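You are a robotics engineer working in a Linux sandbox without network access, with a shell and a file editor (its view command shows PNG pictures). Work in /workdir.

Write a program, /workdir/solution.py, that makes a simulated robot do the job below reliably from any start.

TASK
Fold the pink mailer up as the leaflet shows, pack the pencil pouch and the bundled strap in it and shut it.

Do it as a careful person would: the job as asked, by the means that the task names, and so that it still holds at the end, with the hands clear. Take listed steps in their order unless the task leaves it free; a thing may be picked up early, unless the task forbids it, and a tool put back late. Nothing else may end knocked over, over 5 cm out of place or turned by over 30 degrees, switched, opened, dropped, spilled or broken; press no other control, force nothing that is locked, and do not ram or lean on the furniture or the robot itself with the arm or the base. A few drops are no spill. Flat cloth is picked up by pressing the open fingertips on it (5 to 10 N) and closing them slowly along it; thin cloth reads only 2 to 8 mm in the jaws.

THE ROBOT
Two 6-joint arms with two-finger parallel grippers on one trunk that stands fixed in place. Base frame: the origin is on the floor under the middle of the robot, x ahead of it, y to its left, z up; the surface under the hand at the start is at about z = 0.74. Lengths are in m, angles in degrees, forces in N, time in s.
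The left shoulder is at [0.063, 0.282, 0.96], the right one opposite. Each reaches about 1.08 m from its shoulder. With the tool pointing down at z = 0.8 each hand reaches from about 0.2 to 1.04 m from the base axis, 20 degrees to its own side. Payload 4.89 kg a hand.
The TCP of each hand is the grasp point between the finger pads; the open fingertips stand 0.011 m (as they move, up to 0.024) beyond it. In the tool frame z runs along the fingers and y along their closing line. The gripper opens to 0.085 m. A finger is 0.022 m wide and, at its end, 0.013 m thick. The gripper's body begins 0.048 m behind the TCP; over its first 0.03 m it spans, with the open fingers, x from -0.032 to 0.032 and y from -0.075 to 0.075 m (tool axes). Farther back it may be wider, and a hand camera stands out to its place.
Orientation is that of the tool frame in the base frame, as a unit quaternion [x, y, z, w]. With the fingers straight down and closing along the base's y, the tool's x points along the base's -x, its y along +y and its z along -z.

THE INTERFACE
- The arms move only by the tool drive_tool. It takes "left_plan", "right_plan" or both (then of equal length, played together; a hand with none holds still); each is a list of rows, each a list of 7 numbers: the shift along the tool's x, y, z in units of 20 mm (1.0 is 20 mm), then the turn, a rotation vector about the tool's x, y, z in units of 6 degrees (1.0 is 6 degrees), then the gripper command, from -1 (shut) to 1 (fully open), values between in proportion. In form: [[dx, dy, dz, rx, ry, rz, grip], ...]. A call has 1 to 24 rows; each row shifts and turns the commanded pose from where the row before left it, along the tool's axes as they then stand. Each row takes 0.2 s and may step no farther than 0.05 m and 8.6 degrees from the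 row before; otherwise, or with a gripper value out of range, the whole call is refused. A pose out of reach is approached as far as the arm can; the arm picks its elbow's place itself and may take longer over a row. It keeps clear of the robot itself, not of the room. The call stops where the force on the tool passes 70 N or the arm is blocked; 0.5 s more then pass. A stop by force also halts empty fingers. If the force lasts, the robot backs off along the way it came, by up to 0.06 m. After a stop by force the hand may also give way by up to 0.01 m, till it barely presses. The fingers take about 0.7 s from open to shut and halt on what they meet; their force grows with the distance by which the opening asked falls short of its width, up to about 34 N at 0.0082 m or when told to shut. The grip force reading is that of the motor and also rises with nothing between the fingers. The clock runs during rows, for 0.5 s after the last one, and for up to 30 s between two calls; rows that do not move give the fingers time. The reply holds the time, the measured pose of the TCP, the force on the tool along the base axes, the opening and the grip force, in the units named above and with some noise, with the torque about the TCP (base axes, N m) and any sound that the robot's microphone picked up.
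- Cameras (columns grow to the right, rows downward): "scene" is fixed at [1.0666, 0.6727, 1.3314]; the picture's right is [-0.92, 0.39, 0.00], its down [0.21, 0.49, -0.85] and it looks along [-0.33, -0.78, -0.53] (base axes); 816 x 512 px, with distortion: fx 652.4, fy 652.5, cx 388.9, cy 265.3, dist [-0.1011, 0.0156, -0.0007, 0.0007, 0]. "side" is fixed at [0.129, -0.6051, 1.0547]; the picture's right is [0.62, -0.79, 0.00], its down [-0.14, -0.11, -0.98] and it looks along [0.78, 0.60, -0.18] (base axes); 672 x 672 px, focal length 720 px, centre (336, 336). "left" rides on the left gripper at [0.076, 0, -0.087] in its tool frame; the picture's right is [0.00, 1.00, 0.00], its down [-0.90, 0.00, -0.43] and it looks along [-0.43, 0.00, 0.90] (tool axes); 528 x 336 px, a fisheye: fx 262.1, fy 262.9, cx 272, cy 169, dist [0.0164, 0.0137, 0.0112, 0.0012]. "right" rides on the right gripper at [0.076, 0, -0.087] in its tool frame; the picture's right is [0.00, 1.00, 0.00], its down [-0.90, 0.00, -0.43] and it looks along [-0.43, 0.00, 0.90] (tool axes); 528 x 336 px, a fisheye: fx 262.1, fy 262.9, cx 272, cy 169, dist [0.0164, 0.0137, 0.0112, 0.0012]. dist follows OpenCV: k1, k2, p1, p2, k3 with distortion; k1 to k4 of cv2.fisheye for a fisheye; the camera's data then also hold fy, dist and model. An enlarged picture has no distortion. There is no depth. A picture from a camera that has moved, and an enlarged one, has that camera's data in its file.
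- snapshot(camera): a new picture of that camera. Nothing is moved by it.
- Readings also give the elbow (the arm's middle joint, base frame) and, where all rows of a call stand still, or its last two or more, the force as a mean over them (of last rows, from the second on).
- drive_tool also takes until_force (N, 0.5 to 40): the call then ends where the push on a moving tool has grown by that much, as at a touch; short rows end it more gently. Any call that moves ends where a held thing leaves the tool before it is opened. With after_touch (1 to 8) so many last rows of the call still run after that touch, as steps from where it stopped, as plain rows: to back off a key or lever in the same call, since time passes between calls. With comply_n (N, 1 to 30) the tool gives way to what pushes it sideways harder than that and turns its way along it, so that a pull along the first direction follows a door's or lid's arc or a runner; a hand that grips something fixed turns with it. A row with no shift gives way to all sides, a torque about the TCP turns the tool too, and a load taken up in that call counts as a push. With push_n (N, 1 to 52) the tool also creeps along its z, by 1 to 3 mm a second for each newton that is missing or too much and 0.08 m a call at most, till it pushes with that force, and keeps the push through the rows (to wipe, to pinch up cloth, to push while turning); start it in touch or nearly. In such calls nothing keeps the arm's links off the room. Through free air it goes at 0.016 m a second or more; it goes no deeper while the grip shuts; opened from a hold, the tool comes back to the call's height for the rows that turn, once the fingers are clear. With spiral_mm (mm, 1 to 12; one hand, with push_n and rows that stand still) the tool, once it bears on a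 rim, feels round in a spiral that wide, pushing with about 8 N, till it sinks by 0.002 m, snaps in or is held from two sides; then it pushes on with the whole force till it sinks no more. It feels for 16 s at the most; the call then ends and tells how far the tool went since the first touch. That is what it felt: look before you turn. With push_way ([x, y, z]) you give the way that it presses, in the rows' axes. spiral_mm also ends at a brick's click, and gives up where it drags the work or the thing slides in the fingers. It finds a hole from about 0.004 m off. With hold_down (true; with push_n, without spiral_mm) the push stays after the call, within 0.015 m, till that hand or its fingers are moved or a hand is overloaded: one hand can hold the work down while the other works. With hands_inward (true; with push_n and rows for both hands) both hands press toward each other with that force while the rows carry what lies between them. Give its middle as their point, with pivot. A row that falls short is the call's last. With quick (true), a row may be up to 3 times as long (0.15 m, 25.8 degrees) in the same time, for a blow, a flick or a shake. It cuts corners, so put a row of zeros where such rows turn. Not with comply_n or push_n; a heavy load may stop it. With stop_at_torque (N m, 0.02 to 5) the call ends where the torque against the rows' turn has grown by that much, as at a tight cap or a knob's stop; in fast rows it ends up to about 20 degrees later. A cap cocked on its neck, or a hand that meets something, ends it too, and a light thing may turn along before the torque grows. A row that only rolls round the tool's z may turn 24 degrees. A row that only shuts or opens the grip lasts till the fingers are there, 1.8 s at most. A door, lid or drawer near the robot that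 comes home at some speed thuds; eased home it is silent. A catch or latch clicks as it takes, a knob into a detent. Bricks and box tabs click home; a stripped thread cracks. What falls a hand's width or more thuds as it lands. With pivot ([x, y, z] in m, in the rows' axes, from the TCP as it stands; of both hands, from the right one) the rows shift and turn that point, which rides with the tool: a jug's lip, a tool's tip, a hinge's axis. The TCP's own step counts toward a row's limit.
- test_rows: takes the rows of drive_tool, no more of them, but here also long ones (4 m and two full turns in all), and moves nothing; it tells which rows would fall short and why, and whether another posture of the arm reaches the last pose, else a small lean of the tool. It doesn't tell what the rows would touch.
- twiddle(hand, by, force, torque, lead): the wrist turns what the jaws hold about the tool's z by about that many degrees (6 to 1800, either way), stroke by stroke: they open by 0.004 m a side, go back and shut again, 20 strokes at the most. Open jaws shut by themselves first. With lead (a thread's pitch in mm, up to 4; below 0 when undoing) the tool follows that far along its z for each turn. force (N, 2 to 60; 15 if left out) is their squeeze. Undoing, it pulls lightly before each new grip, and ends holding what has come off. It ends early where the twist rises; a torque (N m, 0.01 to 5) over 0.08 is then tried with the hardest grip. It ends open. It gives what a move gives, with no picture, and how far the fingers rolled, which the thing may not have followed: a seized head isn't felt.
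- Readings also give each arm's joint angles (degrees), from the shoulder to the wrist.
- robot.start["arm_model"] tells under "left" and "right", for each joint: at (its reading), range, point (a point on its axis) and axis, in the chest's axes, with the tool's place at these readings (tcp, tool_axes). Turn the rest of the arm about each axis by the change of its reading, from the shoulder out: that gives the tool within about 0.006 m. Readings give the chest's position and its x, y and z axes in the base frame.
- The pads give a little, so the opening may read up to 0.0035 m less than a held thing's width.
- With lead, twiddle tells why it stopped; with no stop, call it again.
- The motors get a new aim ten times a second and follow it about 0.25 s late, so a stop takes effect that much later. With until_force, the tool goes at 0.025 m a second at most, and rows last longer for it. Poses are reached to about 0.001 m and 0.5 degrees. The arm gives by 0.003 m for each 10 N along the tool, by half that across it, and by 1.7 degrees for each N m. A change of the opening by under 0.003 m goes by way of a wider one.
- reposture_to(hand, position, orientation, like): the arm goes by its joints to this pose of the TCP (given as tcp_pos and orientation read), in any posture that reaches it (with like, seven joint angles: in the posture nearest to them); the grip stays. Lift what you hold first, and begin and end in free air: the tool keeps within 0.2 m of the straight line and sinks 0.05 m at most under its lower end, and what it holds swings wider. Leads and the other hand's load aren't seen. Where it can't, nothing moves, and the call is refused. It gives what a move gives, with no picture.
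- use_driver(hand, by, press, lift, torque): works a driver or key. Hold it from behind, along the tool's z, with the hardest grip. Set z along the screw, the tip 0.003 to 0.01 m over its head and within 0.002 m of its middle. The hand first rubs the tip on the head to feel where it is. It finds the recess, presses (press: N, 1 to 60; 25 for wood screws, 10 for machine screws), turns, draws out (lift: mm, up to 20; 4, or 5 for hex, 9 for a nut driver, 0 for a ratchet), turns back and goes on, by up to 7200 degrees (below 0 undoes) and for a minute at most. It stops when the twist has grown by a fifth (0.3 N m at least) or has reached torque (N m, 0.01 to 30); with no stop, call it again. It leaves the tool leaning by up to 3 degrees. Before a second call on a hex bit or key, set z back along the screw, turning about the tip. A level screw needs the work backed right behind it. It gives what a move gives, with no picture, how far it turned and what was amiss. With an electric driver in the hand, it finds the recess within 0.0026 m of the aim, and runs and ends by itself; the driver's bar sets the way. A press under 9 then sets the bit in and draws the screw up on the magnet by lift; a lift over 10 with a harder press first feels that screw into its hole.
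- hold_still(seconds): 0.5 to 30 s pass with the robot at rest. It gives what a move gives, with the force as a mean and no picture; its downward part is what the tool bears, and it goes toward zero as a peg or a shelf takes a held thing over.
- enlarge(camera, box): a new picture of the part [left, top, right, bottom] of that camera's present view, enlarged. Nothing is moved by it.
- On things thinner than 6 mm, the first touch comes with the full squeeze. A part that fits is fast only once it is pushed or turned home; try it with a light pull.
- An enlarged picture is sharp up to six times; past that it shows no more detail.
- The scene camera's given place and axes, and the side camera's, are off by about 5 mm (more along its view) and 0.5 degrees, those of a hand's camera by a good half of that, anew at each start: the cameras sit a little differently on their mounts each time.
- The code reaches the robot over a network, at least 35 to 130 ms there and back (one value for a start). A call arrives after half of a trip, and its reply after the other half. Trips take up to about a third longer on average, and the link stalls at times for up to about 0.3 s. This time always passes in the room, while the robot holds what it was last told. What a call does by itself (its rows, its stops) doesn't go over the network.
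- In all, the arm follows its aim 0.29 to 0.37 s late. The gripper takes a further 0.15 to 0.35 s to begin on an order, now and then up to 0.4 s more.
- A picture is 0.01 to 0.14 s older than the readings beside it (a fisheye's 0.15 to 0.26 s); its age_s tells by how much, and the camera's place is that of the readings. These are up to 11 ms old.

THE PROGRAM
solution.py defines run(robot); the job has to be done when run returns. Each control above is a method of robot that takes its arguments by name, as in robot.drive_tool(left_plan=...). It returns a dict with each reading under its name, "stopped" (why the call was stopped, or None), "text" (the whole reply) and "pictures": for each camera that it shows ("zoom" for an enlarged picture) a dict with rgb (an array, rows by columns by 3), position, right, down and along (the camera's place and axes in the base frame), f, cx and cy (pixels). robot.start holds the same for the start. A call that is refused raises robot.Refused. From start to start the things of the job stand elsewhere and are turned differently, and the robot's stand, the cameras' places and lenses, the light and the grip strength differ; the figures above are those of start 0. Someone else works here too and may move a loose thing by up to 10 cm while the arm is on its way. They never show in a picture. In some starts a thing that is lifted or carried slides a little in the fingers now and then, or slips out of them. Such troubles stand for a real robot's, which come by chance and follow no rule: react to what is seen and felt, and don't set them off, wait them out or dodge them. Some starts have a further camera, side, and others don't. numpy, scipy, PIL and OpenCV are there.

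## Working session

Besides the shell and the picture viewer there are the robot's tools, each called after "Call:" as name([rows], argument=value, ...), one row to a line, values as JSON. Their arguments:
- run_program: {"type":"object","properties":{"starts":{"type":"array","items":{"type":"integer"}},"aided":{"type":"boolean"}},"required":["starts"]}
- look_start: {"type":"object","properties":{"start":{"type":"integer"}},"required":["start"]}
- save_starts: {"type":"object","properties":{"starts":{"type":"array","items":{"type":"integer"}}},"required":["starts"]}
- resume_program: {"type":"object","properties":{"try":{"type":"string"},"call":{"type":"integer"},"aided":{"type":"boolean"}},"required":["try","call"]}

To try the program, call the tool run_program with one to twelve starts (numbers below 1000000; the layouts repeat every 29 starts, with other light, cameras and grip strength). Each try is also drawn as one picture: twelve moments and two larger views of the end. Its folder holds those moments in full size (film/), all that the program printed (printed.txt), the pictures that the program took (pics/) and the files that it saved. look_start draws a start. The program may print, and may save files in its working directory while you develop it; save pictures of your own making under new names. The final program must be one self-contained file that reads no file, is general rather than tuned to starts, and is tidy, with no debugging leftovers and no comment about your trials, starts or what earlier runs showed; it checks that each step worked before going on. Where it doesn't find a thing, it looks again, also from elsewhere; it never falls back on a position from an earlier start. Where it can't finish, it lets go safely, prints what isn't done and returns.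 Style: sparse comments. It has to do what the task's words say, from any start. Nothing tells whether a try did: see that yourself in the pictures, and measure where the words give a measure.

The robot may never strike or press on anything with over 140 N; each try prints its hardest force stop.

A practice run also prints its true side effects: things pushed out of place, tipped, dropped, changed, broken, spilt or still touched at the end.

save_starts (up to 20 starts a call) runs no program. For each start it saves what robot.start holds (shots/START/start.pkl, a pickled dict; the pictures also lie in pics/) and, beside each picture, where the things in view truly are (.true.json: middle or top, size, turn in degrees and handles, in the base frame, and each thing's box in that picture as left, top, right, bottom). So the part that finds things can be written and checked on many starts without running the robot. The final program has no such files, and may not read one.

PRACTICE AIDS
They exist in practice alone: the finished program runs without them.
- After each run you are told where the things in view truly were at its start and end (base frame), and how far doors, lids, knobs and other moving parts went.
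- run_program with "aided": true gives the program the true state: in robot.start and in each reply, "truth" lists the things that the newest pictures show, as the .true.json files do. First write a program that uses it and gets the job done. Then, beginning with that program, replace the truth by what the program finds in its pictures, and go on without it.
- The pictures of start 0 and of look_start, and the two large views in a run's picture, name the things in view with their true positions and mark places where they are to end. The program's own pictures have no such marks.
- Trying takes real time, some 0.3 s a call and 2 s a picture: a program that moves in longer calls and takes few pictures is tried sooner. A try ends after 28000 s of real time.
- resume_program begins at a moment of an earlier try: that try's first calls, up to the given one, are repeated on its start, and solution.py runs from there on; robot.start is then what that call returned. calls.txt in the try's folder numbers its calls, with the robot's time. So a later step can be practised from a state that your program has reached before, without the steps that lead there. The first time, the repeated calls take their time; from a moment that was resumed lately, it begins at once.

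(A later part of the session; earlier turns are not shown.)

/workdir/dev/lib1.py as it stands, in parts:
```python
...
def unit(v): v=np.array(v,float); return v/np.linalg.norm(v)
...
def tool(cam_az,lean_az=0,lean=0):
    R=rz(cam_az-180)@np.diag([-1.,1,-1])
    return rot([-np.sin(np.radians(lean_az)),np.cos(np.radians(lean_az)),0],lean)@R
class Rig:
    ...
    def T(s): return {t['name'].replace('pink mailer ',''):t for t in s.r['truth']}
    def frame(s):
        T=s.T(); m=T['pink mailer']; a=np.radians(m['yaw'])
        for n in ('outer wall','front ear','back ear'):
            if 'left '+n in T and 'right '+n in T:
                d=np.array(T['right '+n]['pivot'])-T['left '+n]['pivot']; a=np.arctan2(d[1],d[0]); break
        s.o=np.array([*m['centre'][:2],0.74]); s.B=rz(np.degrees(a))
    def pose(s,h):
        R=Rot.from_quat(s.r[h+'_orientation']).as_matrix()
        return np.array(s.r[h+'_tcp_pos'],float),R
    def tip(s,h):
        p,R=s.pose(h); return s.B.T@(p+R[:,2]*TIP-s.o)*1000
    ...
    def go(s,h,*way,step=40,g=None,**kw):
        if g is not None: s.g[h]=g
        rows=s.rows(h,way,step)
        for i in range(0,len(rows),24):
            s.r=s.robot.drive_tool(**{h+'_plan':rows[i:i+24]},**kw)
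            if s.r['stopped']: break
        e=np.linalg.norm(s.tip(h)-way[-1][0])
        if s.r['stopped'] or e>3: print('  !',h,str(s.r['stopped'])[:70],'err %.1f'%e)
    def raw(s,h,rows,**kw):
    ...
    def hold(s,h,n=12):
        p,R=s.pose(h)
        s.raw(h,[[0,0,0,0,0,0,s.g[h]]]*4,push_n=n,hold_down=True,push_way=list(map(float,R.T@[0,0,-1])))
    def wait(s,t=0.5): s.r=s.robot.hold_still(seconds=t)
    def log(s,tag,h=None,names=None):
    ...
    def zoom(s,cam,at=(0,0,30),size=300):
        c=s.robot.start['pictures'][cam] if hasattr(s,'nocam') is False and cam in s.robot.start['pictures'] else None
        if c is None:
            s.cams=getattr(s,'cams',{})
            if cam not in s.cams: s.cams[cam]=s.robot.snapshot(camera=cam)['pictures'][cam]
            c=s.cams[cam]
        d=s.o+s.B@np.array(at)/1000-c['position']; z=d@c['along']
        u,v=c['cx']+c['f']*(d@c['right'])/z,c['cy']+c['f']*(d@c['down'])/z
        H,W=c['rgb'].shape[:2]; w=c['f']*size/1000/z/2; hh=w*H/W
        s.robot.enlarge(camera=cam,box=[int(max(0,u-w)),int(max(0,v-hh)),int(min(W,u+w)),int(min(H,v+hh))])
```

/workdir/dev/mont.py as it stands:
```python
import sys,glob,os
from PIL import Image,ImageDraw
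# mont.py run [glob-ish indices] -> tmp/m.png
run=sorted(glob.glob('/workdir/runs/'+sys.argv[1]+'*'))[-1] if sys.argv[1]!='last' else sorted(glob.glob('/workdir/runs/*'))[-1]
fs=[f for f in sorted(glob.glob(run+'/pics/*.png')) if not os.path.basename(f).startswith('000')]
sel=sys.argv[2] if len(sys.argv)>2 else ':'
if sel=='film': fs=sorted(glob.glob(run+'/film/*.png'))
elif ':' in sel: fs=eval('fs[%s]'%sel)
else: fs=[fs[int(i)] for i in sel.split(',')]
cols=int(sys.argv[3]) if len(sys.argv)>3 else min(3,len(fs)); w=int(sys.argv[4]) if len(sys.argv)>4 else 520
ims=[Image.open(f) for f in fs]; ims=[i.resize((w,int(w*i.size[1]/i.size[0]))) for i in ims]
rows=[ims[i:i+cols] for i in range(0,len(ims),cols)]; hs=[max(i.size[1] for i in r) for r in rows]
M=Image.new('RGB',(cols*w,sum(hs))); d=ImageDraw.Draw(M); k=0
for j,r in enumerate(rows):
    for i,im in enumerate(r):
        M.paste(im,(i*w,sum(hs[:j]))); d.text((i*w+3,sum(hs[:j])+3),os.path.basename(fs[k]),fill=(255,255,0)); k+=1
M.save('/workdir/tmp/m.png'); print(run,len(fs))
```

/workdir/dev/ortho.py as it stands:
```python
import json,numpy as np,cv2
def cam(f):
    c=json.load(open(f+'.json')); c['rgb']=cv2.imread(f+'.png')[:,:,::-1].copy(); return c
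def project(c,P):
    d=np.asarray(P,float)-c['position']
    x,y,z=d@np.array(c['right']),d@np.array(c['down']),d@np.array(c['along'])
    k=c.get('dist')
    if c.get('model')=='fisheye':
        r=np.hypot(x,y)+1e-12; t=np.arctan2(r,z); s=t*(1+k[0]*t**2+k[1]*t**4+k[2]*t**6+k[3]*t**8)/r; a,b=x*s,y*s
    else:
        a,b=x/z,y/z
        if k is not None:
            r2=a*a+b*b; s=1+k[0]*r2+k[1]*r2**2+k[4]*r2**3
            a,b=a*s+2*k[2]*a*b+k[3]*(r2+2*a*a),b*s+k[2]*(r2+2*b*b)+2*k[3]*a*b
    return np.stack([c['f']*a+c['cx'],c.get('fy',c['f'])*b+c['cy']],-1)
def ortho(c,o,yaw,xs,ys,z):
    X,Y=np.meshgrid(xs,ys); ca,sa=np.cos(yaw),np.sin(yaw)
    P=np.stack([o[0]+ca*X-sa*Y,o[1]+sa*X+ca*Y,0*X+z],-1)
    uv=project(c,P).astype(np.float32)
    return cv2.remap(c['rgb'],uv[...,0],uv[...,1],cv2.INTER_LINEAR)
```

Call:
resume_program(try="006_start3", call=22, aided=true)

```text
start 3: the program ran to its end; ended at 45 s after 8 calls; force stops 0; side effects: order box is still touched; picture: runs/008_start3/film.png
truly, at the start (base frame, m): pink mailer middle [0.749, 0.101, 0.741], turned -94.0 degrees; pencil pouch middle [0.968, 0.3, 0.749], turned -123.0 degrees; pink mailer inside top [0.753, 0.101, 0.743], turned -94.0 degrees; bundled strap middle [0.779, -0.179, 0.748], turned -32.0 degrees; pink mailer left front ear middle [0.674, 0.217, 0.741], turned to -0.0 degrees (shut 90.0, open 0.0); pivot pin middle [0.715, -0.27, 0.763], turned -90.0 degrees; pink mailer right inner wall middle [0.737, -0.084, 0.741], turned to 0.0 degrees (shut 90.0, open 0.0); pink mailer right front ear middle [0.66, -0.005, 0.741], turned to -0.0 degrees (shut 90.0, open 0.0); pink mailer right wall top middle [0.739, -0.052, 0.741], turned to 0.0 degrees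 (shut 90.0, open 0.0); pink mailer left inner wall middle [0.76, 0.286, 0.741], turned to 0.0 degrees (shut 90.0, open 0.0); ball grip middle [0.715, -0.355, 0.758], turned -90.0 degrees; pink mailer left wall top middle [0.758, 0.254, 0.741], turned to 0.0 degrees (shut 90.0, open 0.0); return spring middle [0.785, -0.27, 0.755], turned -90.0 degrees; pink mailer left outer wall middle [0.756, 0.221, 0.741], turned to -0.0 degrees (shut 90.0, open 0.0); pink mailer right outer wall middle [0.741, -0.019, 0.741], turned to -0.0 degrees (shut 90.0, open 0.0); pink mailer front wall middle [0.666, 0.106, 0.741], turned to 0.0 degrees (shut 90.0, open 0.0)
truly, at the end (base frame, m): pink mailer middle [0.753, 0.101, 0.741], turned -93.0 degrees; pencil pouch middle [0.968, 0.3, 0.749], turned -123.0 degrees; pink mailer inside top [0.756, 0.101, 0.743], turned -93.0 degrees; bundled strap middle [0.779, -0.179, 0.748], turned -32.0 degrees; pink mailer back wall middle [0.836, 0.096, 0.742], turned to 0.2 degrees (shut 90.0, open 0.0); pink mailer front wall middle [0.669, 0.106, 0.742], turned to 0.3 degrees (shut 90.0, open 0.0); pink mailer right front ear middle [0.664, -0.005, 0.742], turned to -0.0 degrees (shut 90.0, open 0.0); pink mailer right back ear middle [0.828, -0.015, 0.742], turned to 0.1 degrees (shut 90.0, open 0.0); pink mailer left back ear middle [0.841, 0.207, 0.742], turned to 0.0 degrees (shut 90.0, open 0.0); pink mailer right outer wall middle [0.745, -0.019, 0.742], turned to 0.1 degrees (shut 90.0, open 0.0); pink mailer left outer wall middle [0.76, 0.221, 0.742], turned to 0.1 degrees (shut 90.0, open 0.0); pink mailer lid middle [0.918, 0.091, 0.742], turned to 0.0 degrees (shut 90.0, open 0.0); pink mailer left front ear middle [0.677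, 0.217, 0.742], turned to -0.0 degrees (shut 90.0, open 0.0); pink mailer right wall top middle [0.743, -0.052, 0.742], turned to -0.0 degrees (shut 90.0, open 0.0); pink mailer left wall top middle [0.762, 0.254, 0.742], turned to -0.0 degrees (shut 90.0, open 0.0); pink mailer right lid wing middle [0.912, -0.01, 0.742], turned to -0.0 degrees (shut 90.0, open 0.0)
truly, parts that move: pink mailer left front ear turns from 90 (shut) to 0 (open) degrees: -0 at the start, -0 to -0 on the way, -0 at the end; pink mailer right inner wall turns from 90 (shut) to 0 (open) degrees: 0 at the start, 0 to 0 on the way, 0 at the end; pink mailer right front ear turns from 90 (shut) to 0 (open) degrees: -0 at the start, -0 to -0 on the way, -0 at the end; pink mailer right wall top turns from 90 (shut) to 0 (open) degrees: 0 at the start, 0 to 0 on the way, -0 at the end; pink mailer left inner wall turns from 90 (shut) to 0 (open) degrees: 0 at the start, 0 to 0 on the way, 0 at the end; pink mailer left wall top turns from 90 (shut) to 0 (open) degrees: 0 at the start, 0 to 0 on the way, -0 at the end; pink mailer left outer wall turns from 90 (shut) to 0 (open) degrees: -0 at the start, -0 to 0.1 on the way, 0.1 at the end; pink mailer right outer wall turns from 90 (shut) to 0 (open) degrees: -0 at the start, -0 to 0.1 on the way, 0.1 at the end
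up t38 r [  25.3 -122.6   10.3] F[ 0.8 -7.4 -1.3] | box [0. 0. 2.] y-93 t0 | fw=10
up t40 r [  25.4 -122.    13.2] F[-1.  -8.8 -2.7] | box [0. 0. 2.] y-93 t0 | fw=12
up t41 r [  25.5 -121.3   16.1] F[ 1.7 -8.2 -1.8] | box [-0.1  1.   2. ] y-93 t1 | bw=1 fw=14
up t43 r [  25.5 -120.9   19. ] F[ 2.1 -8.1 -3. ] | box [-0.1  1.   3. ] y-93 t1 | bw=1 fw=15
up t44 r [  25.1 -116.3   24.3] F[ 0.9  0.3 -0.1] | box [-0.1  1.   1. ] y-93 t0 |
```

```bash
cd /workdir
cat > dev/e1.py <<'E'
def run(robot):
    s=Rig(robot)
    Rr=tool(0,-90,45); Rl=tool(180,135,35)
    X=35
    s.go('right',([X+60,-260,120],Rr),g=-1)
    s.go('left',([-50,30,100],Rl),g=-1)
    s.go('left',([0,10,16],Rl))
    s.go('left',([0,10,0],Rl),step=3,until_force=4)
    p,R=s.pose('left'); t=s.tip('left')
    s.go('left',(t+[0,-70,0],Rl),step=10,push_n=6,push_way=list(map(float,R.T@[0,0,-1]))); s.log('drag')
    s.frame()
    s.go('left',([0,10,25],Rl),([-10,0,16],Rl))
    s.go('left',([-10,0,0],Rl),step=3,until_force=4)
    s.hold('left',25)
    s.go('right',([X,-150,-10],Rr),([X,-100,-18],Rr)); s.log('under')
    s.zoom('side',(25,-100,0),250)
    def at(a,r=48):
        a=np.radians(a); n=np.array([0,-np.sin(a),-np.cos(a)]); d=np.array([0,-np.cos(a),np.sin(a)])
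        return np.array([X,-54,1.5])+r*d+1.5*n-np.array([0,5.7,5.7])
    def meas(tag):
        s.wait(); a=np.radians(s.T()['front wall']['now']); F=-s.B.T@s.r['right_mean force']
        s.log(tag+' Ft=%.1f'%(F@[0,np.sin(a),np.cos(a)]),'right')
    for a in (0,10,20,30,-5,45,60,0,75,90,80,70,60,50,40):
        s.go('right',(at(a),Rr),step=5); meas('a%d'%a)
        if a==90: s.zoom('side',(25,-60,30),250)
    s.go('right',(at(10),Rr),step=5); meas('free'); s.wait(15); meas('free')
    s.go('right',(at(60),Rr),(at(90),Rr),(at(120,42),Rr),step=5); meas('120')
    s.zoom('side',(25,-60,30),250)
    s.go('right',(at(90),Rr),(at(50),Rr),(at(20),Rr),step=5); meas('free'); s.wait(15); meas('free')
E
cat dev/lib1.py dev/e1.py > solution.py
```

```text
(no output)
```

Call:
run_program(starts=[3], aided=true)

```text
start 3: the program ran to its end; ended at 108 s after 52 calls; force stops 4, the hardest at 80 N; side effects: order box is still touched; picture: runs/009_start3/film.png
truly, at the start (base frame, m): pink mailer middle [0.749, 0.101, 0.741], turned -94.0 degrees; pencil pouch middle [0.968, 0.3, 0.749], turned -123.0 degrees; pink mailer inside top [0.753, 0.101, 0.743], turned -94.0 degrees; bundled strap middle [0.779, -0.179, 0.748], turned -32.0 degrees; pink mailer left front ear middle [0.674, 0.217, 0.741], turned to -0.0 degrees (shut 90.0, open 0.0); pivot pin middle [0.715, -0.27, 0.763], turned -90.0 degrees; pink mailer right inner wall middle [0.737, -0.084, 0.741], turned to 0.0 degrees (shut 90.0, open 0.0); pink mailer right front ear middle [0.66, -0.005, 0.741], turned to -0.0 degrees (shut 90.0, open 0.0); pink mailer right wall top middle [0.739, -0.052, 0.741], turned to 0.0 degrees (shut 90.0, open 0.0); pink mailer left inner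 wall middle [0.76, 0.286, 0.741], turned to 0.0 degrees (shut 90.0, open 0.0); ball grip middle [0.715, -0.355, 0.758], turned -90.0 degrees; pink mailer left wall top middle [0.758, 0.254, 0.741], turned to 0.0 degrees (shut 90.0, open 0.0); return spring middle [0.785, -0.27, 0.755], turned -90.0 degrees; pink mailer left outer wall middle [0.756, 0.221, 0.741], turned to -0.0 degrees (shut 90.0, open 0.0); pink mailer right outer wall middle [0.741, -0.019, 0.741], turned to -0.0 degrees (shut 90.0, open 0.0); pink mailer front wall middle [0.666, 0.106, 0.741], turned to 0.0 degrees (shut 90.0, open 0.0)
truly, at the end (base frame, m): pink mailer middle [0.711, 0.1, 0.741], turned -93.0 degrees; pencil pouch middle [0.968, 0.3, 0.749], turned -123.0 degrees; pink mailer inside top [0.715, 0.1, 0.743], turned -93.0 degrees; bundled strap middle [0.779, -0.179, 0.748], turned -32.0 degrees; pink mailer front wall middle [0.627, 0.104, 0.741], turned to 0.0 degrees (shut 90.0, open 0.0); pink mailer back wall middle [0.794, 0.096, 0.741], turned to 0.0 degrees (shut 90.0, open 0.0); pink mailer right front ear middle [0.623, -0.007, 0.742], turned to 0.1 degrees (shut 90.0, open 0.0); pink mailer left outer wall middle [0.717, 0.22, 0.742], turned to 0.0 degrees (shut 90.0, open 0.0); pink mailer left back ear middle [0.798, 0.207, 0.742], turned to 0.0 degrees (shut 90.0, open 0.0); pink mailer left front ear middle [0.634, 0.215, 0.742], turned to 0.0 degrees (shut 90.0, open 0.0); pink mailer left wall top middle [0.718, 0.253, 0.742], turned to -0.0 degrees (shut 90.0, open 0.0); pink mailer right outer wall middle [0.704, -0.02, 0.741], turned to 0.0 degrees (shut 90.0, open 0.0); pink mailer right back ear middle [0.787, -0.015, 0.742], turned to 0.0 degrees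 (shut 90.0, open 0.0); pink mailer lid middle [0.876, 0.091, 0.741], turned to -0.0 degrees (shut 90.0, open 0.0); pink mailer left inner wall middle [0.72, 0.285, 0.742], turned to -0.0 degrees (shut 90.0, open 0.0); pink mailer right wall top middle [0.703, -0.053, 0.741], turned to 0.0 degrees (shut 90.0, open 0.0)
truly, parts that move: pink mailer left front ear turns from 90 (shut) to 0 (open) degrees: -0 at the start, -0 to -0 on the way, 0 at the end; pink mailer right inner wall turns from 90 (shut) to 0 (open) degrees: 0 at the start, 0 to 0 on the way, 0 at the end; pink mailer right front ear turns from 90 (shut) to 0 (open) degrees: -0 at the start, -0 to 0.1 on the way, 0.1 at the end; pink mailer right wall top turns from 90 (shut) to 0 (open) degrees: 0 at the start, 0 to 0 on the way, 0 at the end; pink mailer left inner wall turns from 90 (shut) to 0 (open) degrees: 0 at the start, 0 to 0 on the way, -0 at the end; pink mailer left wall top turns from 90 (shut) to 0 (open) degrees: 0 at the start, 0 to 0 on the way, -0 at the end; pink mailer left outer wall turns from 90 (shut) to 0 (open) degrees: -0 at the start, -0 to 0.1 on the way, 0 at the end; pink mailer right outer wall turns from 90 (shut) to 0 (open) degrees: -0 at the start, -0 to -0 on the way, 0 at the end
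ce on the tool changed by as much err 10.4
  ! right stopped in row 6 (right hand): the force on the tool passed its limit  err 29.2
under t18 l [-9.5  0.8  9.3] F[ 0.  -0.2  5.1] r [  36.6 -128.9  -14.4] F[-0.6 -0.5 -0.3] | box [-0.1  2.   1. ] y-93 t0 | 
  ! right None err 18.4
a0 Ft=3.9 t22 r [  36.6 -125.3  -10.8] F[ 12.2 -52.6  -3.8] | box [-0.1  2.   1. ] y-93 t0 | 
  ! right stopped in row 4 (right hand): the force on the tool passed its limit  err 25.9
a10 Ft=0.6 t24 r [  36.4 -125.7  -12. ] F[ 0.7 -3.8 -0.6] | box [-0.1  2.   1. ] y-93 t0 | 
  ! right None err 28.4
a20 Ft=30.5 t27 r [  36.2 -126.4   -8.2] F[  4.1 -54.9 -30.4] | box [-0.1  2.   1. ] y-93 t0 | 
  ! right stopped in row 3 (right hand): the force on the tool passed its limit  err 36.2
a30 Ft=-5.4 t29 r [  36.5 -127.5   -6.1] F[ 3.2 -8.4  5.4] | box [-0.1  2.   1. ] y-93 t0 | 
  ! right None err 20.1
a-5 Ft=-12.2 t32 r [  35.9 -127.3   -8.4] F[ 13.8 -61.7  12.3] | box [-0.1  2.   1. ] y-93 t0 | 
  ! right stopped in row 3 (right hand): the force on the tool passed its limit  err 49.2
a45 Ft=-2.7 t34 r [  35.4 -127.7   -8.3] F[ 1.  -5.9  2.8] | box [-0.1  3.   1. ] y-93 t0 | 
a60 Ft=0.1 t39 r [ 35.2 -84.   35.5] F[-0.  -0.2 -0.1] | box [-0.1  3.   1. ] y-93 t0 | 
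  ! right None err 12.2
a0 Ft=-21.6 t42 r [  35.1 -103.2    5.5] F[ 2.4 10.3 21.7] | box [-0.1  2.   2. ] y-93 t0 | 
  ! right None err 11.5
a75 Ft=0.0 t46 r [ 36.1 -77.4  30.8] F[ 0.   0.1 -0. ] | box [-0.1  3.   1. ] y-93 t0 | 
a90 Ft=-0.3 t49 r [ 34.2 -61.5  43.5] F[-0.  -0.2  0.3] | box [-0.1  3.   1. ] y-93 t0 | 
a80 Ft=-0.0 t52 r [ 35.5 -68.8  43.4] F[0.  0.1 0. ] | box [-0.1  3.   1. ] y-93 t0 | 
a70 Ft=0.2 t54 r [ 35.3 -78.   40.3] F[ 0.  -0.1 -0.2] | box [-0.1  3.   1. ] y-93 t0 | 
a60 Ft=0.2 t56 r [ 34.5 -84.9  36.3] F[-0.2  0.  -0.2] | box [-0.1  3.   1. ] y-93 t0 | 
a50 Ft=-0.2 t58 r [ 36.1 -92.2  30.8] F[0.1 0.1 0.2] | box [-0.1  3.   1. ] y-93 t0 | 
a40 Ft=0.2 t60 r [ 34.4 -97.1  25.6] F[-0.2  0.1 -0.2] | box [-0.1  3.   1. ] y-93 t0 | 
  ! right None err 3.7
free Ft=-5.1 t64 r [  34.5 -105.9    6. ] F[1.7 1.4 5.1] | box [-0.1  3.   2. ] y-93 t0 | 
free Ft=-6.0 t80 r [  34.4 -105.9    5.7] F[ 1.  -0.2  6. ] | box [-0.1  3.   1. ] y-93 t0 | 
120 Ft=0.1 t86 r [ 34.2 -40.9  30.3] F[ 0.3 -0.1 -0.1] | box [-0.1  3.   1. ] y-93 t0 | 
free Ft=-0.1 t91 r [  35.4 -105.6   11.7] F[-0.   0.2  0.1] | box [-0.1  3.   1. ] y-93 t0 | 
free Ft=-0.3 t108 r [  35.4 -105.5   11.7] F[-0.2  0.3  0.3] | box [-0.1  3.   1. ] y-93 t0 |
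```

```bash
cd /workdir; head -5 runs/009_start3/printed.txt; python3 dev/mont.py last 0:1 1 600
```

```text
  ! left stopped in row 5 (left hand): the force on the tool changed by as much err 10.1
drag t12 l [  0.1 -60.1   9.1] F[-0.3  2.3  5.4] r [  94.7 -260.7  119.7] F[ 0.3 -0.7 -0.7] | box [  3.5 -40.9   1. ] y-93 t0 | 
  ! left stopped in row 5 (left hand): the force on the tool changed by as much err 10.4
  ! right stopped in row 6 (right hand): the force on the tool passed its limit  err 29.2
under t18 l [-9.5  0.8  9.3] F[ 0.  -0.2  5.1] r [  36.6 -128.9  -14.4] F[-0.6 -0.5 -0.3] | box [-0.1  2.   1. ] y-93 t0 | 
/workdir/runs/009_start3 1
```

View /workdir/tmp/m.png

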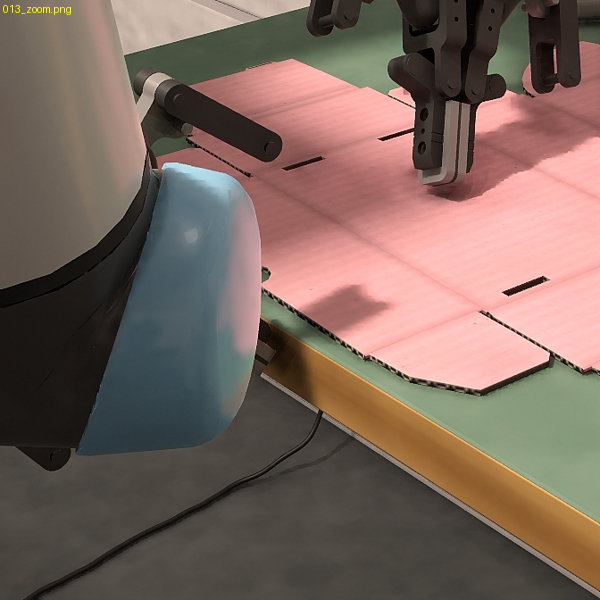

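```bash
cd /workdir; python3 - <<'E'
s=open('dev/lib1.py').read()
s=s.replace("""        if s.r['stopped'] or e>3: print('  !',h,str(s.r['stopped'])[:70],'err %.1f'%e)""","""        if 'until_force' in kw: return bool(s.r['stopped'])
        if s.r['stopped'] or e>4: print('  !',h,str(s.r['stopped'])[:170],'err %.1f'%e)
        if s.r['stopped'] or (e>10 and 'push_n' not in kw): s.log('abort'); raise SystemExit""")
open('dev/lib1.py','w').write(s)
s=open('dev/e1.py').read()
s=s.replace("""    s.go('left',(t+[0,-70,0],Rl),step=10,push_n=6,push_way=list(map(float,R.T@[0,0,-1]))); s.log('drag')
""","""    s.hold('left',8)
    for i in range(4):
        t=s.tip('left'); s.go('left',(t+[0,-19,0],Rl),step=4,push_n=8,push_way=list(map(float,R.T@[0,0,-1]))); s.log('drag','left')
""")
s=s.replace("([X,-100,-18],Rr))","([X,-104,-14],Rr))").replace("(0,10,20,30,-5,45,60,0,75,","(10,20,30,5,45,60,10,75,")
open('dev/e1.py','w').write(s)
E
cat dev/lib1.py dev/e1.py > solution.py
```

```text
(no output)
```

Call:
run_program(starts=[3], aided=true)

```text
start 3: the program ran to its end; ended at 24 s after 13 calls; force stops 1, the hardest at 70 N; side effects: order box is still touched; picture: runs/010_start3/film.png
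truly, at the start (base frame, m): pink mailer middle [0.749, 0.101, 0.741], turned -94.0 degrees; pencil pouch middle [0.968, 0.3, 0.749], turned -123.0 degrees; pink mailer inside top [0.753, 0.101, 0.743], turned -94.0 degrees; bundled strap middle [0.779, -0.179, 0.748], turned -32.0 degrees; pink mailer left front ear middle [0.674, 0.217, 0.741], turned to -0.0 degrees (shut 90.0, open 0.0); pivot pin middle [0.715, -0.27, 0.763], turned -90.0 degrees; pink mailer right inner wall middle [0.737, -0.084, 0.741], turned to 0.0 degrees (shut 90.0, open 0.0); pink mailer right front ear middle [0.66, -0.005, 0.741], turned to -0.0 degrees (shut 90.0, open 0.0); pink mailer right wall top middle [0.739, -0.052, 0.741], turned to 0.0 degrees (shut 90.0, open 0.0); pink mailer left inner wall middle [0.76, 0.286, 0.741], turned to 0.0 degrees (shut 90.0, open 0.0); ball grip middle [0.715, -0.355, 0.758], turned -90.0 degrees; pink mailer left wall top middle [0.758, 0.254, 0.741], turned to 0.0 degrees (shut 90.0, open 0.0); return spring middle [0.785, -0.27, 0.755], turned -90.0 degrees; pink mailer left outer wall middle [0.756, 0.221, 0.741], turned to -0.0 degrees (shut 90.0, open 0.0); pink mailer right outer wall middle [0.741, -0.019, 0.741], turned to -0.0 degrees (shut 90.0, open 0.0); pink mailer front wall middle [0.666, 0.106, 0.741], turned to 0.0 degrees (shut 90.0, open 0.0)
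truly, at the end (base frame, m): pink mailer middle [0.701, 0.1, 0.741], turned -93.0 degrees; pencil pouch middle [0.968, 0.3, 0.749], turned -123.0 degrees; pink mailer inside top [0.705, 0.1, 0.743], turned -93.0 degrees; bundled strap middle [0.779, -0.179, 0.748], turned -32.0 degrees; pink mailer front wall middle [0.618, 0.104, 0.742], turned to 0.1 degrees (shut 90.0, open 0.0); pink mailer back wall middle [0.785, 0.096, 0.742], turned to 0.0 degrees (shut 90.0, open 0.0); pink mailer right front ear middle [0.613, -0.007, 0.742], turned to 0.0 degrees (shut 90.0, open 0.0); pink mailer left outer wall middle [0.707, 0.22, 0.742], turned to 0.0 degrees (shut 90.0, open 0.0); pink mailer left back ear middle [0.789, 0.207, 0.742], turned to 0.1 degrees (shut 90.0, open 0.0); pink mailer left front ear middle [0.625, 0.215, 0.742], turned to 0.0 degrees (shut 90.0, open 0.0); pink mailer left wall top middle [0.709, 0.253, 0.742], turned to -0.0 degrees (shut 90.0, open 0.0); pink mailer right outer wall middle [0.695, -0.02, 0.742], turned to 0.0 degrees (shut 90.0, open 0.0); pink mailer right back ear middle [0.777, -0.015, 0.742], turned to 0.0 degrees (shut 90.0, open 0.0); pink mailer lid middle [0.866, 0.091, 0.742], turned to -0.0 degrees (shut 90.0, open 0.0); pink mailer left inner wall middle [0.711, 0.285, 0.742], turned to -0.0 degrees (shut 90.0, open 0.0); pink mailer right wall top middle [0.693, -0.053, 0.742], turned to 0.0 degrees (shut 90.0, open 0.0)
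truly, parts that move: pink mailer left front ear turns from 90 (shut) to 0 (open) degrees: -0 at the start, -0 to -0 on the way, 0 at the end; pink mailer right inner wall turns from 90 (shut) to 0 (open) degrees: 0 at the start, 0 to 0 on the way, 0 at the end; pink mailer right front ear turns from 90 (shut) to 0 (open) degrees: -0 at the start, -0 to -0 on the way, 0 at the end; pink mailer right wall top turns from 90 (shut) to 0 (open) degrees: 0 at the start, 0 to 0 on the way, 0 at the end; pink mailer left inner wall turns from 90 (shut) to 0 (open) degrees: 0 at the start, 0 to 0 on the way, -0 at the end; pink mailer left wall top turns from 90 (shut) to 0 (open) degrees: 0 at the start, 0 to 0 on the way, -0 at the end; pink mailer left outer wall turns from 90 (shut) to 0 (open) degrees: -0 at the start, -0 to -0 on the way, 0 at the end; pink mailer right outer wall turns from 90 (shut) to 0 (open) degrees: -0 at the start, -0 to -0 on the way, 0 at the end
drag t13 l [-0.1 -7.5  8.6] F[0.2 3.8 8.2] | box [  0.7 -11.    1. ] y-93 t0 | 
drag t14 l [  0.2 -25.9   8.9] F[-1.1  3.4  8.1] | box [  1.4 -23.    1. ] y-93 t0 | 
drag t16 l [ -0.  -45.    8.9] F[-0.8  2.7  6.9] | box [  2.2 -36.9   1. ] y-93 t0 | 
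drag t18 l [  0.  -64.    8.6] F[-1.1  3.1  9. ] | box [  3.  -48.9   1. ] y-93 t0 | 
  ! right stopped in row 6 (right hand): the force on the tool passed its limit at 70 N (the readings are from after the stop); the commanded pose is now the measured one err 16.7
abort t24 l [-9.5 -1.2  9. ] F[ 0.8 -2.3  6.9] r [  36.2 -120.6  -12.4] F[ 0.5 -0.5  0.2] | box [0.9 1.  1. ] y-93 t0 |
```

```bash
cd /workdir; python3 - <<'E'
s=open('dev/e1.py').read()
a=s.index("    s.go('right',([X+60"); b=s.index("    s.frame()")
s=s[:a]+"""    p,R=s.pose('left')
    while s.T()['pink mailer']['centre'][0]>0.675:
        t=s.tip('left'); s.go('left',(t+[0,-15,0],Rl),step=2,push_n=12,push_way=list(map(float,R.T@[0,0,-1]))); s.log('drag','left')
"""+s[b:]
s=s.replace("s.go('left',([0,10,25],Rl),([-10,0,16],Rl))","s.go('left',(s.tip('left')+[0,0,15],Rl),([-10,0,16],Rl))")
s=s.replace("    s.hold('left',25)","    s.hold('left',25); s.go('right',([X,-170,40],Rr))")
open('dev/e1.py','w').write(s)
E
cat dev/lib1.py dev/e1.py > solution.py; cat runs/010_start3/calls.txt | tr '\n' ';'
```

```text
1 3.2 s drive_tool;2 6.5 s drive_tool;3 7.8 s drive_tool;4 9.4 s drive_tool;5 10.9 s drive_tool;6 12.7 s drive_tool;7 14.4 s drive_tool;8 16.1 s drive_tool;9 17.9 s drive_tool;10 19.1 s drive_tool;11 20.4 s drive_tool;12 22.0 s drive_tool;13 24.0 s drive_tool;
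```

Call:
resume_program(try="010_start3", call=6, aided=true)

```text
start 3: the program ran to its end; ended at 119 s after 53 calls; force stops 0; side effects: order box is still touched; picture: runs/011_start3/film.png
truly, at the start (base frame, m): pink mailer middle [0.749, 0.101, 0.741], turned -94.0 degrees; pencil pouch middle [0.968, 0.3, 0.749], turned -123.0 degrees; pink mailer inside top [0.753, 0.101, 0.743], turned -94.0 degrees; bundled strap middle [0.779, -0.179, 0.748], turned -32.0 degrees; pink mailer left front ear middle [0.674, 0.217, 0.741], turned to -0.0 degrees (shut 90.0, open 0.0); pivot pin middle [0.715, -0.27, 0.763], turned -90.0 degrees; pink mailer right inner wall middle [0.737, -0.084, 0.741], turned to 0.0 degrees (shut 90.0, open 0.0); pink mailer right front ear middle [0.66, -0.005, 0.741], turned to -0.0 degrees (shut 90.0, open 0.0); pink mailer right wall top middle [0.739, -0.052, 0.741], turned to 0.0 degrees (shut 90.0, open 0.0); pink mailer left inner wall middle [0.76, 0.286, 0.741], turned to 0.0 degrees (shut 90.0, open 0.0); ball grip middle [0.715, -0.355, 0.758], turned -90.0 degrees; pink mailer left wall top middle [0.758, 0.254, 0.741], turned to 0.0 degrees (shut 90.0, open 0.0); return spring middle [0.785, -0.27, 0.755], turned -90.0 degrees; pink mailer left outer wall middle [0.756, 0.221, 0.741], turned to -0.0 degrees (shut 90.0, open 0.0); pink mailer right outer wall middle [0.741, -0.019, 0.741], turned to -0.0 degrees (shut 90.0, open 0.0); pink mailer front wall middle [0.666, 0.106, 0.741], turned to 0.0 degrees (shut 90.0, open 0.0)
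truly, at the end (base frame, m): pink mailer middle [0.676, 0.1, 0.741], turned -93.0 degrees; pencil pouch middle [0.968, 0.3, 0.749], turned -123.0 degrees; pink mailer inside top [0.68, 0.1, 0.743], turned -93.0 degrees; bundled strap middle [0.779, -0.179, 0.748], turned -32.0 degrees; pink mailer front wall middle [0.607, 0.103, 0.767], turned to 59.9 degrees (shut 90.0, open 0.0); pink mailer back wall middle [0.759, 0.096, 0.742], turned to 0.0 degrees (shut 90.0, open 0.0); pink mailer right front ear middle [0.603, -0.008, 0.766], turned to 0.0 degrees (shut 90.0, open 0.0); pink mailer left outer wall middle [0.681, 0.22, 0.742], turned to 0.4 degrees (shut 90.0, open 0.0); pink mailer left front ear middle [0.613, 0.214, 0.766], turned to 0.0 degrees (shut 90.0, open 0.0); pink mailer left back ear middle [0.763, 0.207, 0.742], turned to 0.0 degrees (shut 90.0, open 0.0); pink mailer left wall top middle [0.683, 0.253, 0.742], turned to -0.0 degrees (shut 90.0, open 0.0); pink mailer right outer wall middle [0.67, -0.02, 0.742], turned to 0.1 degrees (shut 90.0, open 0.0); pink mailer right back ear middle [0.753, -0.015, 0.742], turned to 0.2 degrees (shut 90.0, open 0.0); pink mailer lid middle [0.841, 0.093, 0.742], turned to -0.0 degrees (shut 90.0, open 0.0); pink mailer left inner wall middle [0.684, 0.285, 0.742], turned to -0.0 degrees (shut 90.0, open 0.0); pink mailer right wall top middle [0.669, -0.053, 0.742], turned to -0.0 degrees (shut 90.0, open 0.0)
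truly, parts that move: pink mailer left front ear turns from 90 (shut) to 0 (open) degrees: -0 at the start, -0 to -0 on the way, 0 at the end; pink mailer right inner wall turns from 90 (shut) to 0 (open) degrees: 0 at the start, 0 to 0 on the way, 0 at the end; pink mailer right front ear turns from 90 (shut) to 0 (open) degrees: -0 at the start, -0 to -0 on the way, 0 at the end; pink mailer right wall top turns from 90 (shut) to 0 (open) degrees: 0 at the start, 0 to 0 on the way, -0 at the end; pink mailer left inner wall turns from 90 (shut) to 0 (open) degrees: 0 at the start, 0 to 0 on the way, -0 at the end; pink mailer left wall top turns from 90 (shut) to 0 (open) degrees: 0 at the start, 0 to 0 on the way, -0 at the end; pink mailer left outer wall turns from 90 (shut) to 0 (open) degrees: -0 at the start, -0 to 0.5 on the way, 0.4 at the end; pink mailer right outer wall turns from 90 (shut) to 0 (open) degrees: -0 at the start, -0 to 0.2 on the way, 0.1 at the end
drag t15 l [-0.7 -8.8  8.2] F[-0.5  5.8 12.4] | box [ 0.5 -9.   1. ] y-93 t0 | 
drag t17 l [ -1.2 -24.6   8.2] F[-1.8  4.2 12.2] | box [  1.2 -20.    1. ] y-93 t0 | 
drag t20 l [ -1.5 -39.8   8.2] F[-1.6  5.1 11.3] | box [  1.9 -30.9   1. ] y-93 t0 | 
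drag t22 l [ -1.7 -54.4   8.3] F[-0.2  4.3 11.2] | box [  3.5 -40.9   1. ] y-93 t0 | 
drag t24 l [ -1.4 -69.4   8.2] F[-1.6  5.5 12.4] | box [  4.2 -52.8   1. ] y-93 t0 | 
drag t27 l [ -1.5 -84.5   8.3] F[-1.9  4.2 11.9] | box [  4.9 -63.8   1. ] y-93 t0 | 
  ! left None err 4.6
under t34 l [-10.   -0.5   7.5] F[-0.1 -2.3 25.2] r [  34.4 -107.1  -13.4] F[ 2.  -7.8 -1.9] | box [-0.1  2.   1. ] y-93 t0 | fw=6
a10 Ft=4.2 t37 r [  35.2 -105.4    2.2] F[ 0.1 -1.  -4.1] | box [-0.1  2.   1. ] y-93 t0 | fw=19
a20 Ft=3.1 t39 r [  35.1 -105.4   10.6] F[ 0.2 -1.2 -2.9] | box [-0.1  2.   1. ] y-93 t0 | fw=26
a30 Ft=3.7 t41 r [  35.3 -101.5   19.2] F[ 0.9 -1.6 -3.4] | box [-0.1  2.   1. ] y-93 t0 | fw=34
a5 Ft=0.3 t44 r [  33.9 -107.9   -0.8] F[-0.2  0.  -0.3] | box [-0.1  2.   1. ] y-93 t0 | fw=16
a45 Ft=3.9 t47 r [ 36.3 -93.9  26.4] F[-0.2 -1.  -4.6] | box [-0.1  3.   1. ] y-93 t0 | fw=46
a60 Ft=3.3 t50 r [ 34.7 -86.1  37.6] F[ 0.8 -2.  -3.2] | box [-0.1  3.   1. ] y-93 t0 | fw=60
a10 Ft=0.2 t53 r [  34.4 -106.9    3. ] F[-0.2 -0.2 -0.1] | box [-0.1  3.   1. ] y-93 t0 | fw=29
a75 Ft=3.4 t57 r [ 35.  -74.2  40.7] F[-0.4 -2.7 -2.8] | box [-0.1  3.   1. ] y-93 t0 | fw=72
a90 Ft=3.1 t60 r [ 34.7 -60.3  44.7] F[-1.5 -3.  -2.1] | box [-0.1  3.   1. ] y-93 t0 | fw=88
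a80 Ft=2.2 t62 r [ 35.1 -69.6  43.1] F[ 0.3 -2.4  0.7] | box [-0.1  3.   1. ] y-93 t0 | fw=78
a70 Ft=1.6 t64 r [ 34.7 -77.7  40.2] F[ 1.1 -1.1 -1.5] | box [-0.1  3.   1. ] y-93 t0 | fw=69
a60 Ft=0.8 t67 r [ 34.7 -85.3  36. ] F[-0.  -1.3  0.5] | box [-0.1  3.   1. ] y-93 t0 | fw=59
a50 Ft=0.4 t70 r [ 35.7 -90.9  30.2] F[ 0.  -0.4 -0.1] | box [-0.1  3.   1. ] y-93 t0 | fw=51
a40 Ft=0.2 t72 r [ 34.2 -97.   26. ] F[ 0.  -0.1 -0.2] | box [-0.1  3.   1. ] y-93 t0 | fw=45
free Ft=-0.2 t75 r [  34.8 -107.1    3.2] F[ 0.1 -0.1  0.3] | box [-0.1  3.   1. ] y-93 t0 | fw=45
free Ft=-0.1 t92 r [  34.8 -107.1    3.2] F[-0.   0.2 -0.1] | box [-0.1  3.   1. ] y-93 t0 | fw=45
120 Ft=3.6 t97 r [ 33.4 -40.6  35.4] F[-1.1 -2.5  3.3] | box [-0.1  3.   1. ] y-93 t0 | fw=113
free Ft=-0.1 t103 r [  36.2 -105.     9.2] F[0.  0.  0.2] | box [-0.1  3.   1. ] y-93 t0 | fw=60
free Ft=-0.0 t119 r [  36.3 -105.     9.2] F[0.3 0.  0.1] | box [-0.1  3.   1. ] y-93 t0 | fw=60
```

```bash
cd /workdir
tail -1 runs/011_start3/calls.txt; cat > dev/e1.py <<'E'
def run(robot):
    s=Rig(robot)
    Rr=tool(0,-90,45); Rl=tool(180,135,35); X=35
    s.go('left',(s.tip('left')+[0,0,15],Rl),([-30,35,16],Rl))
    s.go('left',([-30,35,0],Rl),step=3,until_force=4)
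    s.hold('left',25)
    def at(a,r=48):
        a=np.radians(a); n=np.array([0,-np.sin(a),-np.cos(a)]); d=np.array([0,-np.cos(a),np.sin(a)])
        return np.array([X,-54,1.5])+r*d+1.5*n-np.array([0,5.7,5.7])*np.sign(np.radians(135)-a)
    def meas(tag):
        s.wait(); a=np.radians(s.T()['front wall']['now']); F=-s.B.T@s.r['right_mean force']
        s.log(tag+' Ft=%.1f'%(F@[0,np.sin(a),np.cos(a)]),'right')
    def arc(a,b): 
        s.go('right',*[(at(x,42),Rr) for x in np.linspace(a,b,6)],step=8)
    arc(40,120); meas('again'); arc(120,40); meas('free')
    arc(40,120); s.wait(25); meas('held'); arc(120,40); meas('free')
    arc(40,145); meas('145'); arc(145,50); meas('free')
    arc(50,165); meas('165'); arc(165,60); meas('free')
    arc(60,165); t=s.tip('right'); s.go('right',(t+[0,0,-20],Rr),step=2,until_force=15); s.hold('right',15); meas('flat')
    s.zoom('side',(25,-40,10),200)
    arc(165,60); meas('free'); s.wait(20); meas('free')
E
cat dev/lib1.py dev/e1.py > solution.py
```

```text
59 119.4 s hold_still
```

Call:
resume_program(try="011_start3", call=57, aided=true)

```text
start 3: the program ran to its end; ended at 200 s after 30 calls; force stops 0; side effects: order box is still touched; picture: runs/012_start3/film.png
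truly, at the start (base frame, m): pink mailer middle [0.749, 0.101, 0.741], turned -94.0 degrees; pencil pouch middle [0.968, 0.3, 0.749], turned -123.0 degrees; pink mailer inside top [0.753, 0.101, 0.743], turned -94.0 degrees; bundled strap middle [0.779, -0.179, 0.748], turned -32.0 degrees; pink mailer left front ear middle [0.674, 0.217, 0.741], turned to -0.0 degrees (shut 90.0, open 0.0); pivot pin middle [0.715, -0.27, 0.763], turned -90.0 degrees; pink mailer right inner wall middle [0.737, -0.084, 0.741], turned to 0.0 degrees (shut 90.0, open 0.0); pink mailer right front ear middle [0.66, -0.005, 0.741], turned to -0.0 degrees (shut 90.0, open 0.0); pink mailer right wall top middle [0.739, -0.052, 0.741], turned to 0.0 degrees (shut 90.0, open 0.0); pink mailer left inner wall middle [0.76, 0.286, 0.741], turned to 0.0 degrees (shut 90.0, open 0.0); ball grip middle [0.715, -0.355, 0.758], turned -90.0 degrees; pink mailer left wall top middle [0.758, 0.254, 0.741], turned to 0.0 degrees (shut 90.0, open 0.0); return spring middle [0.785, -0.27, 0.755], turned -90.0 degrees; pink mailer left outer wall middle [0.756, 0.221, 0.741], turned to -0.0 degrees (shut 90.0, open 0.0); pink mailer right outer wall middle [0.741, -0.019, 0.741], turned to -0.0 degrees (shut 90.0, open 0.0); pink mailer front wall middle [0.666, 0.106, 0.741], turned to 0.0 degrees (shut 90.0, open 0.0)
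truly, at the end (base frame, m): pink mailer middle [0.69, 0.106, 0.741], turned -93.0 degrees; pencil pouch middle [0.968, 0.3, 0.749], turned -123.0 degrees; pink mailer inside top [0.694, 0.106, 0.743], turned -93.0 degrees; bundled strap middle [0.779, -0.179, 0.748], turned -32.0 degrees; pink mailer back wall middle [0.773, 0.101, 0.741], turned to 0.0 degrees (shut 90.0, open 0.0); pink mailer front wall middle [0.634, 0.109, 0.771], turned to 85.8 degrees (shut 90.0, open 0.0); pink mailer right front ear middle [0.622, -0.001, 0.769], turned to -12.4 degrees (shut 90.0, open 0.0); pink mailer left outer wall middle [0.697, 0.226, 0.742], turned to 0.0 degrees (shut 90.0, open 0.0); pink mailer left back ear middle [0.778, 0.212, 0.742], turned to 0.0 degrees (shut 90.0, open 0.0); pink mailer left front ear middle [0.635, 0.22, 0.769], turned to -12.4 degrees (shut 90.0, open 0.0); pink mailer left wall top middle [0.699, 0.259, 0.742], turned to -0.0 degrees (shut 90.0, open 0.0); pink mailer right outer wall middle [0.683, -0.014, 0.742], turned to 0.0 degrees (shut 90.0, open 0.0); pink mailer lid middle [0.855, 0.096, 0.742], turned to -0.0 degrees (shut 90.0, open 0.0); pink mailer left lid wing middle [0.861, 0.197, 0.742], turned to 0.0 degrees (shut 90.0, open 0.0); pink mailer right back ear middle [0.765, -0.01, 0.742], turned to 0.3 degrees (shut 90.0, open 0.0); pink mailer right wall top middle [0.681, -0.047, 0.742], turned to -0.0 degrees (shut 90.0, open 0.0)
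truly, parts that move: pink mailer left front ear turns from 90 (shut) to 0 (open) degrees: -0 at the start, -27.9 to -0 on the way, -12.4 at the end; pink mailer right inner wall turns from 90 (shut) to 0 (open) degrees: 0 at the start, 0 to 0 on the way, -0 at the end; pink mailer right front ear turns from 90 (shut) to 0 (open) degrees: -0 at the start, -27.9 to -0 on the way, -12.4 at the end; pink mailer right wall top turns from 90 (shut) to 0 (open) degrees: 0 at the start, 0 to 0 on the way, -0 at the end; pink mailer left inner wall turns from 90 (shut) to 0 (open) degrees: 0 at the start, 0 to 0 on the way, -0 at the end; pink mailer left wall top turns from 90 (shut) to 0 (open) degrees: 0 at the start, 0 to 0 on the way, -0 at the end; pink mailer left outer wall turns from 90 (shut) to 0 (open) degrees: -0 at the start, -0 to 0.3 on the way, 0 at the end; pink mailer right outer wall turns from 90 (shut) to 0 (open) degrees: -0 at the start, -0 to 0.1 on the way, 0 at the end
  ! left None err 7.8
again Ft=3.1 t110 r [ 34.6 -40.8  33. ] F[-0.8 -2.7  2.3] | box [-6.6 13.7  1. ] y-94 t0 | fw=101
free Ft=0.1 t114 r [ 35.2 -92.   22. ] F[-0.1 -0.2  0.1] | box [-6.6 13.7  1. ] y-94 t0 | fw=60
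held Ft=2.1 t144 r [ 34.7 -40.1  32.8] F[ 0.4 -1.9  1.4] | box [-6.6 13.7  1. ] y-93 t0 | fw=101
free Ft=-0.3 t148 r [ 36.  -92.2  20.5] F[0.1 0.3 0.1] | box [-6.6 13.7  1. ] y-93 t0 | fw=60
145 Ft=3.3 t152 r [ 34.5 -15.9  33.1] F[-0.4 -3.7  0.8] | box [-6.6 13.7  1. ] y-93 t0 | fw=131
free Ft=0.2 t156 r [ 35.  -86.2  27.3] F[ 0.  -0.2  0. ] | box [-6.6 13.7  1. ] y-93 t0 | fw=70
  ! right None err 7.8
165 Ft=14.3 t162 r [34.4 -9.9 25.8] F[ 4.4 -6.2 13.2] | box [-6.6 13.7  1. ] y-93 t0 | fw=143 rfe=-18 lfe=-18
  ! right None err 5.9
free Ft=0.1 t166 r [ 35.5 -80.2  25.8] F[-0.2 -0.1  0.1] | box [-6.6 13.7  1. ] y-93 t0 | fw=80 rfe=-7 lfe=-7
  ! right None err 7.1
flat Ft=14.0 t174 r [34.7 -8.6 24. ] F[ 0.8 -4.3 13.9] | box [-6.7 14.7  1. ] y-93 t0 | fw=147 rfe=-28 lfe=-28
  ! right None err 7.3
free Ft=0.0 t178 r [ 35.2 -82.   24.1] F[-0.  -0.  -0.1] | box [-6.7 14.7  1. ] y-93 t0 | fw=86 rfe=-12 lfe=-12
free Ft=0.0 t200 r [ 35.2 -82.   24. ] F[ 0.  -0.  -0.1] | box [-6.7 14.7  1. ] y-93 t0 | fw=86 rfe=-12 lfe=-12
```

```bash
cd /workdir
python3 - <<'E'
import sys,json,pickle; sys.path.insert(0,'/workdir/dev')
from ortho import *
tiles=[]
for s in range(20):
    st=pickle.load(open(f'/workdir/shots/{s}/start.pkl','rb'))
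    c=st['pictures']['scene']; c={k:(np.array(v) if isinstance(v,list) else v) for k,v in c.items()}
    xs=np.arange(-0.55,0.55,0.003); ys=np.arange(1.2,0.3,-0.003)
    im=ortho(c,[0,0],-np.pi/2,xs,ys,0.74)
    for by in (-0.42,0.42): cv2.circle(im,(int((by+0.55)/0.003),int((1.2-0.06)/0.003)),int(0.92/0.003),(255,255,0),1)
    cv2.putText(im,str(s),(5,20),0,0.7,(255,0,0),2)
    cv2.drawMarker(im,(int(0.55/0.003),int((1.2-0.65)/0.003)),(255,0,0))
    tiles.append(im)
M=np.vstack([np.hstack(tiles[i*5:i*5+5]) for i in range(4)])
cv2.imwrite('/workdir/tmp/a.png',M[:,:,::-1])
E
cat > dev/e2.py <<'E'
def run(robot):
    s=Rig(robot); s.o=np.zeros(3); s.B=np.eye(3)
    c=robot.start['pictures']['side']
    az=np.degrees(np.arctan2(c['along'][1],c['along'][0]))
    P=c['position']+0.5*unit([c['along'][0],c['along'][1],0])+[0,0,-0.1]
    for g in (-1,0,1):
      for a in (az+90,az+180):
        s.go('right',(P*1000,tool(a)),g=g); s.wait(1)
        s.zoom('side',P*1000+[0,0,90],230)
        print(list(s.r['right_tcp_pos']),list(s.r['right_orientation']),s.r['right_opening'])
E
cat dev/lib1.py dev/e2.py > solution.py
```

```text
(no output)
```

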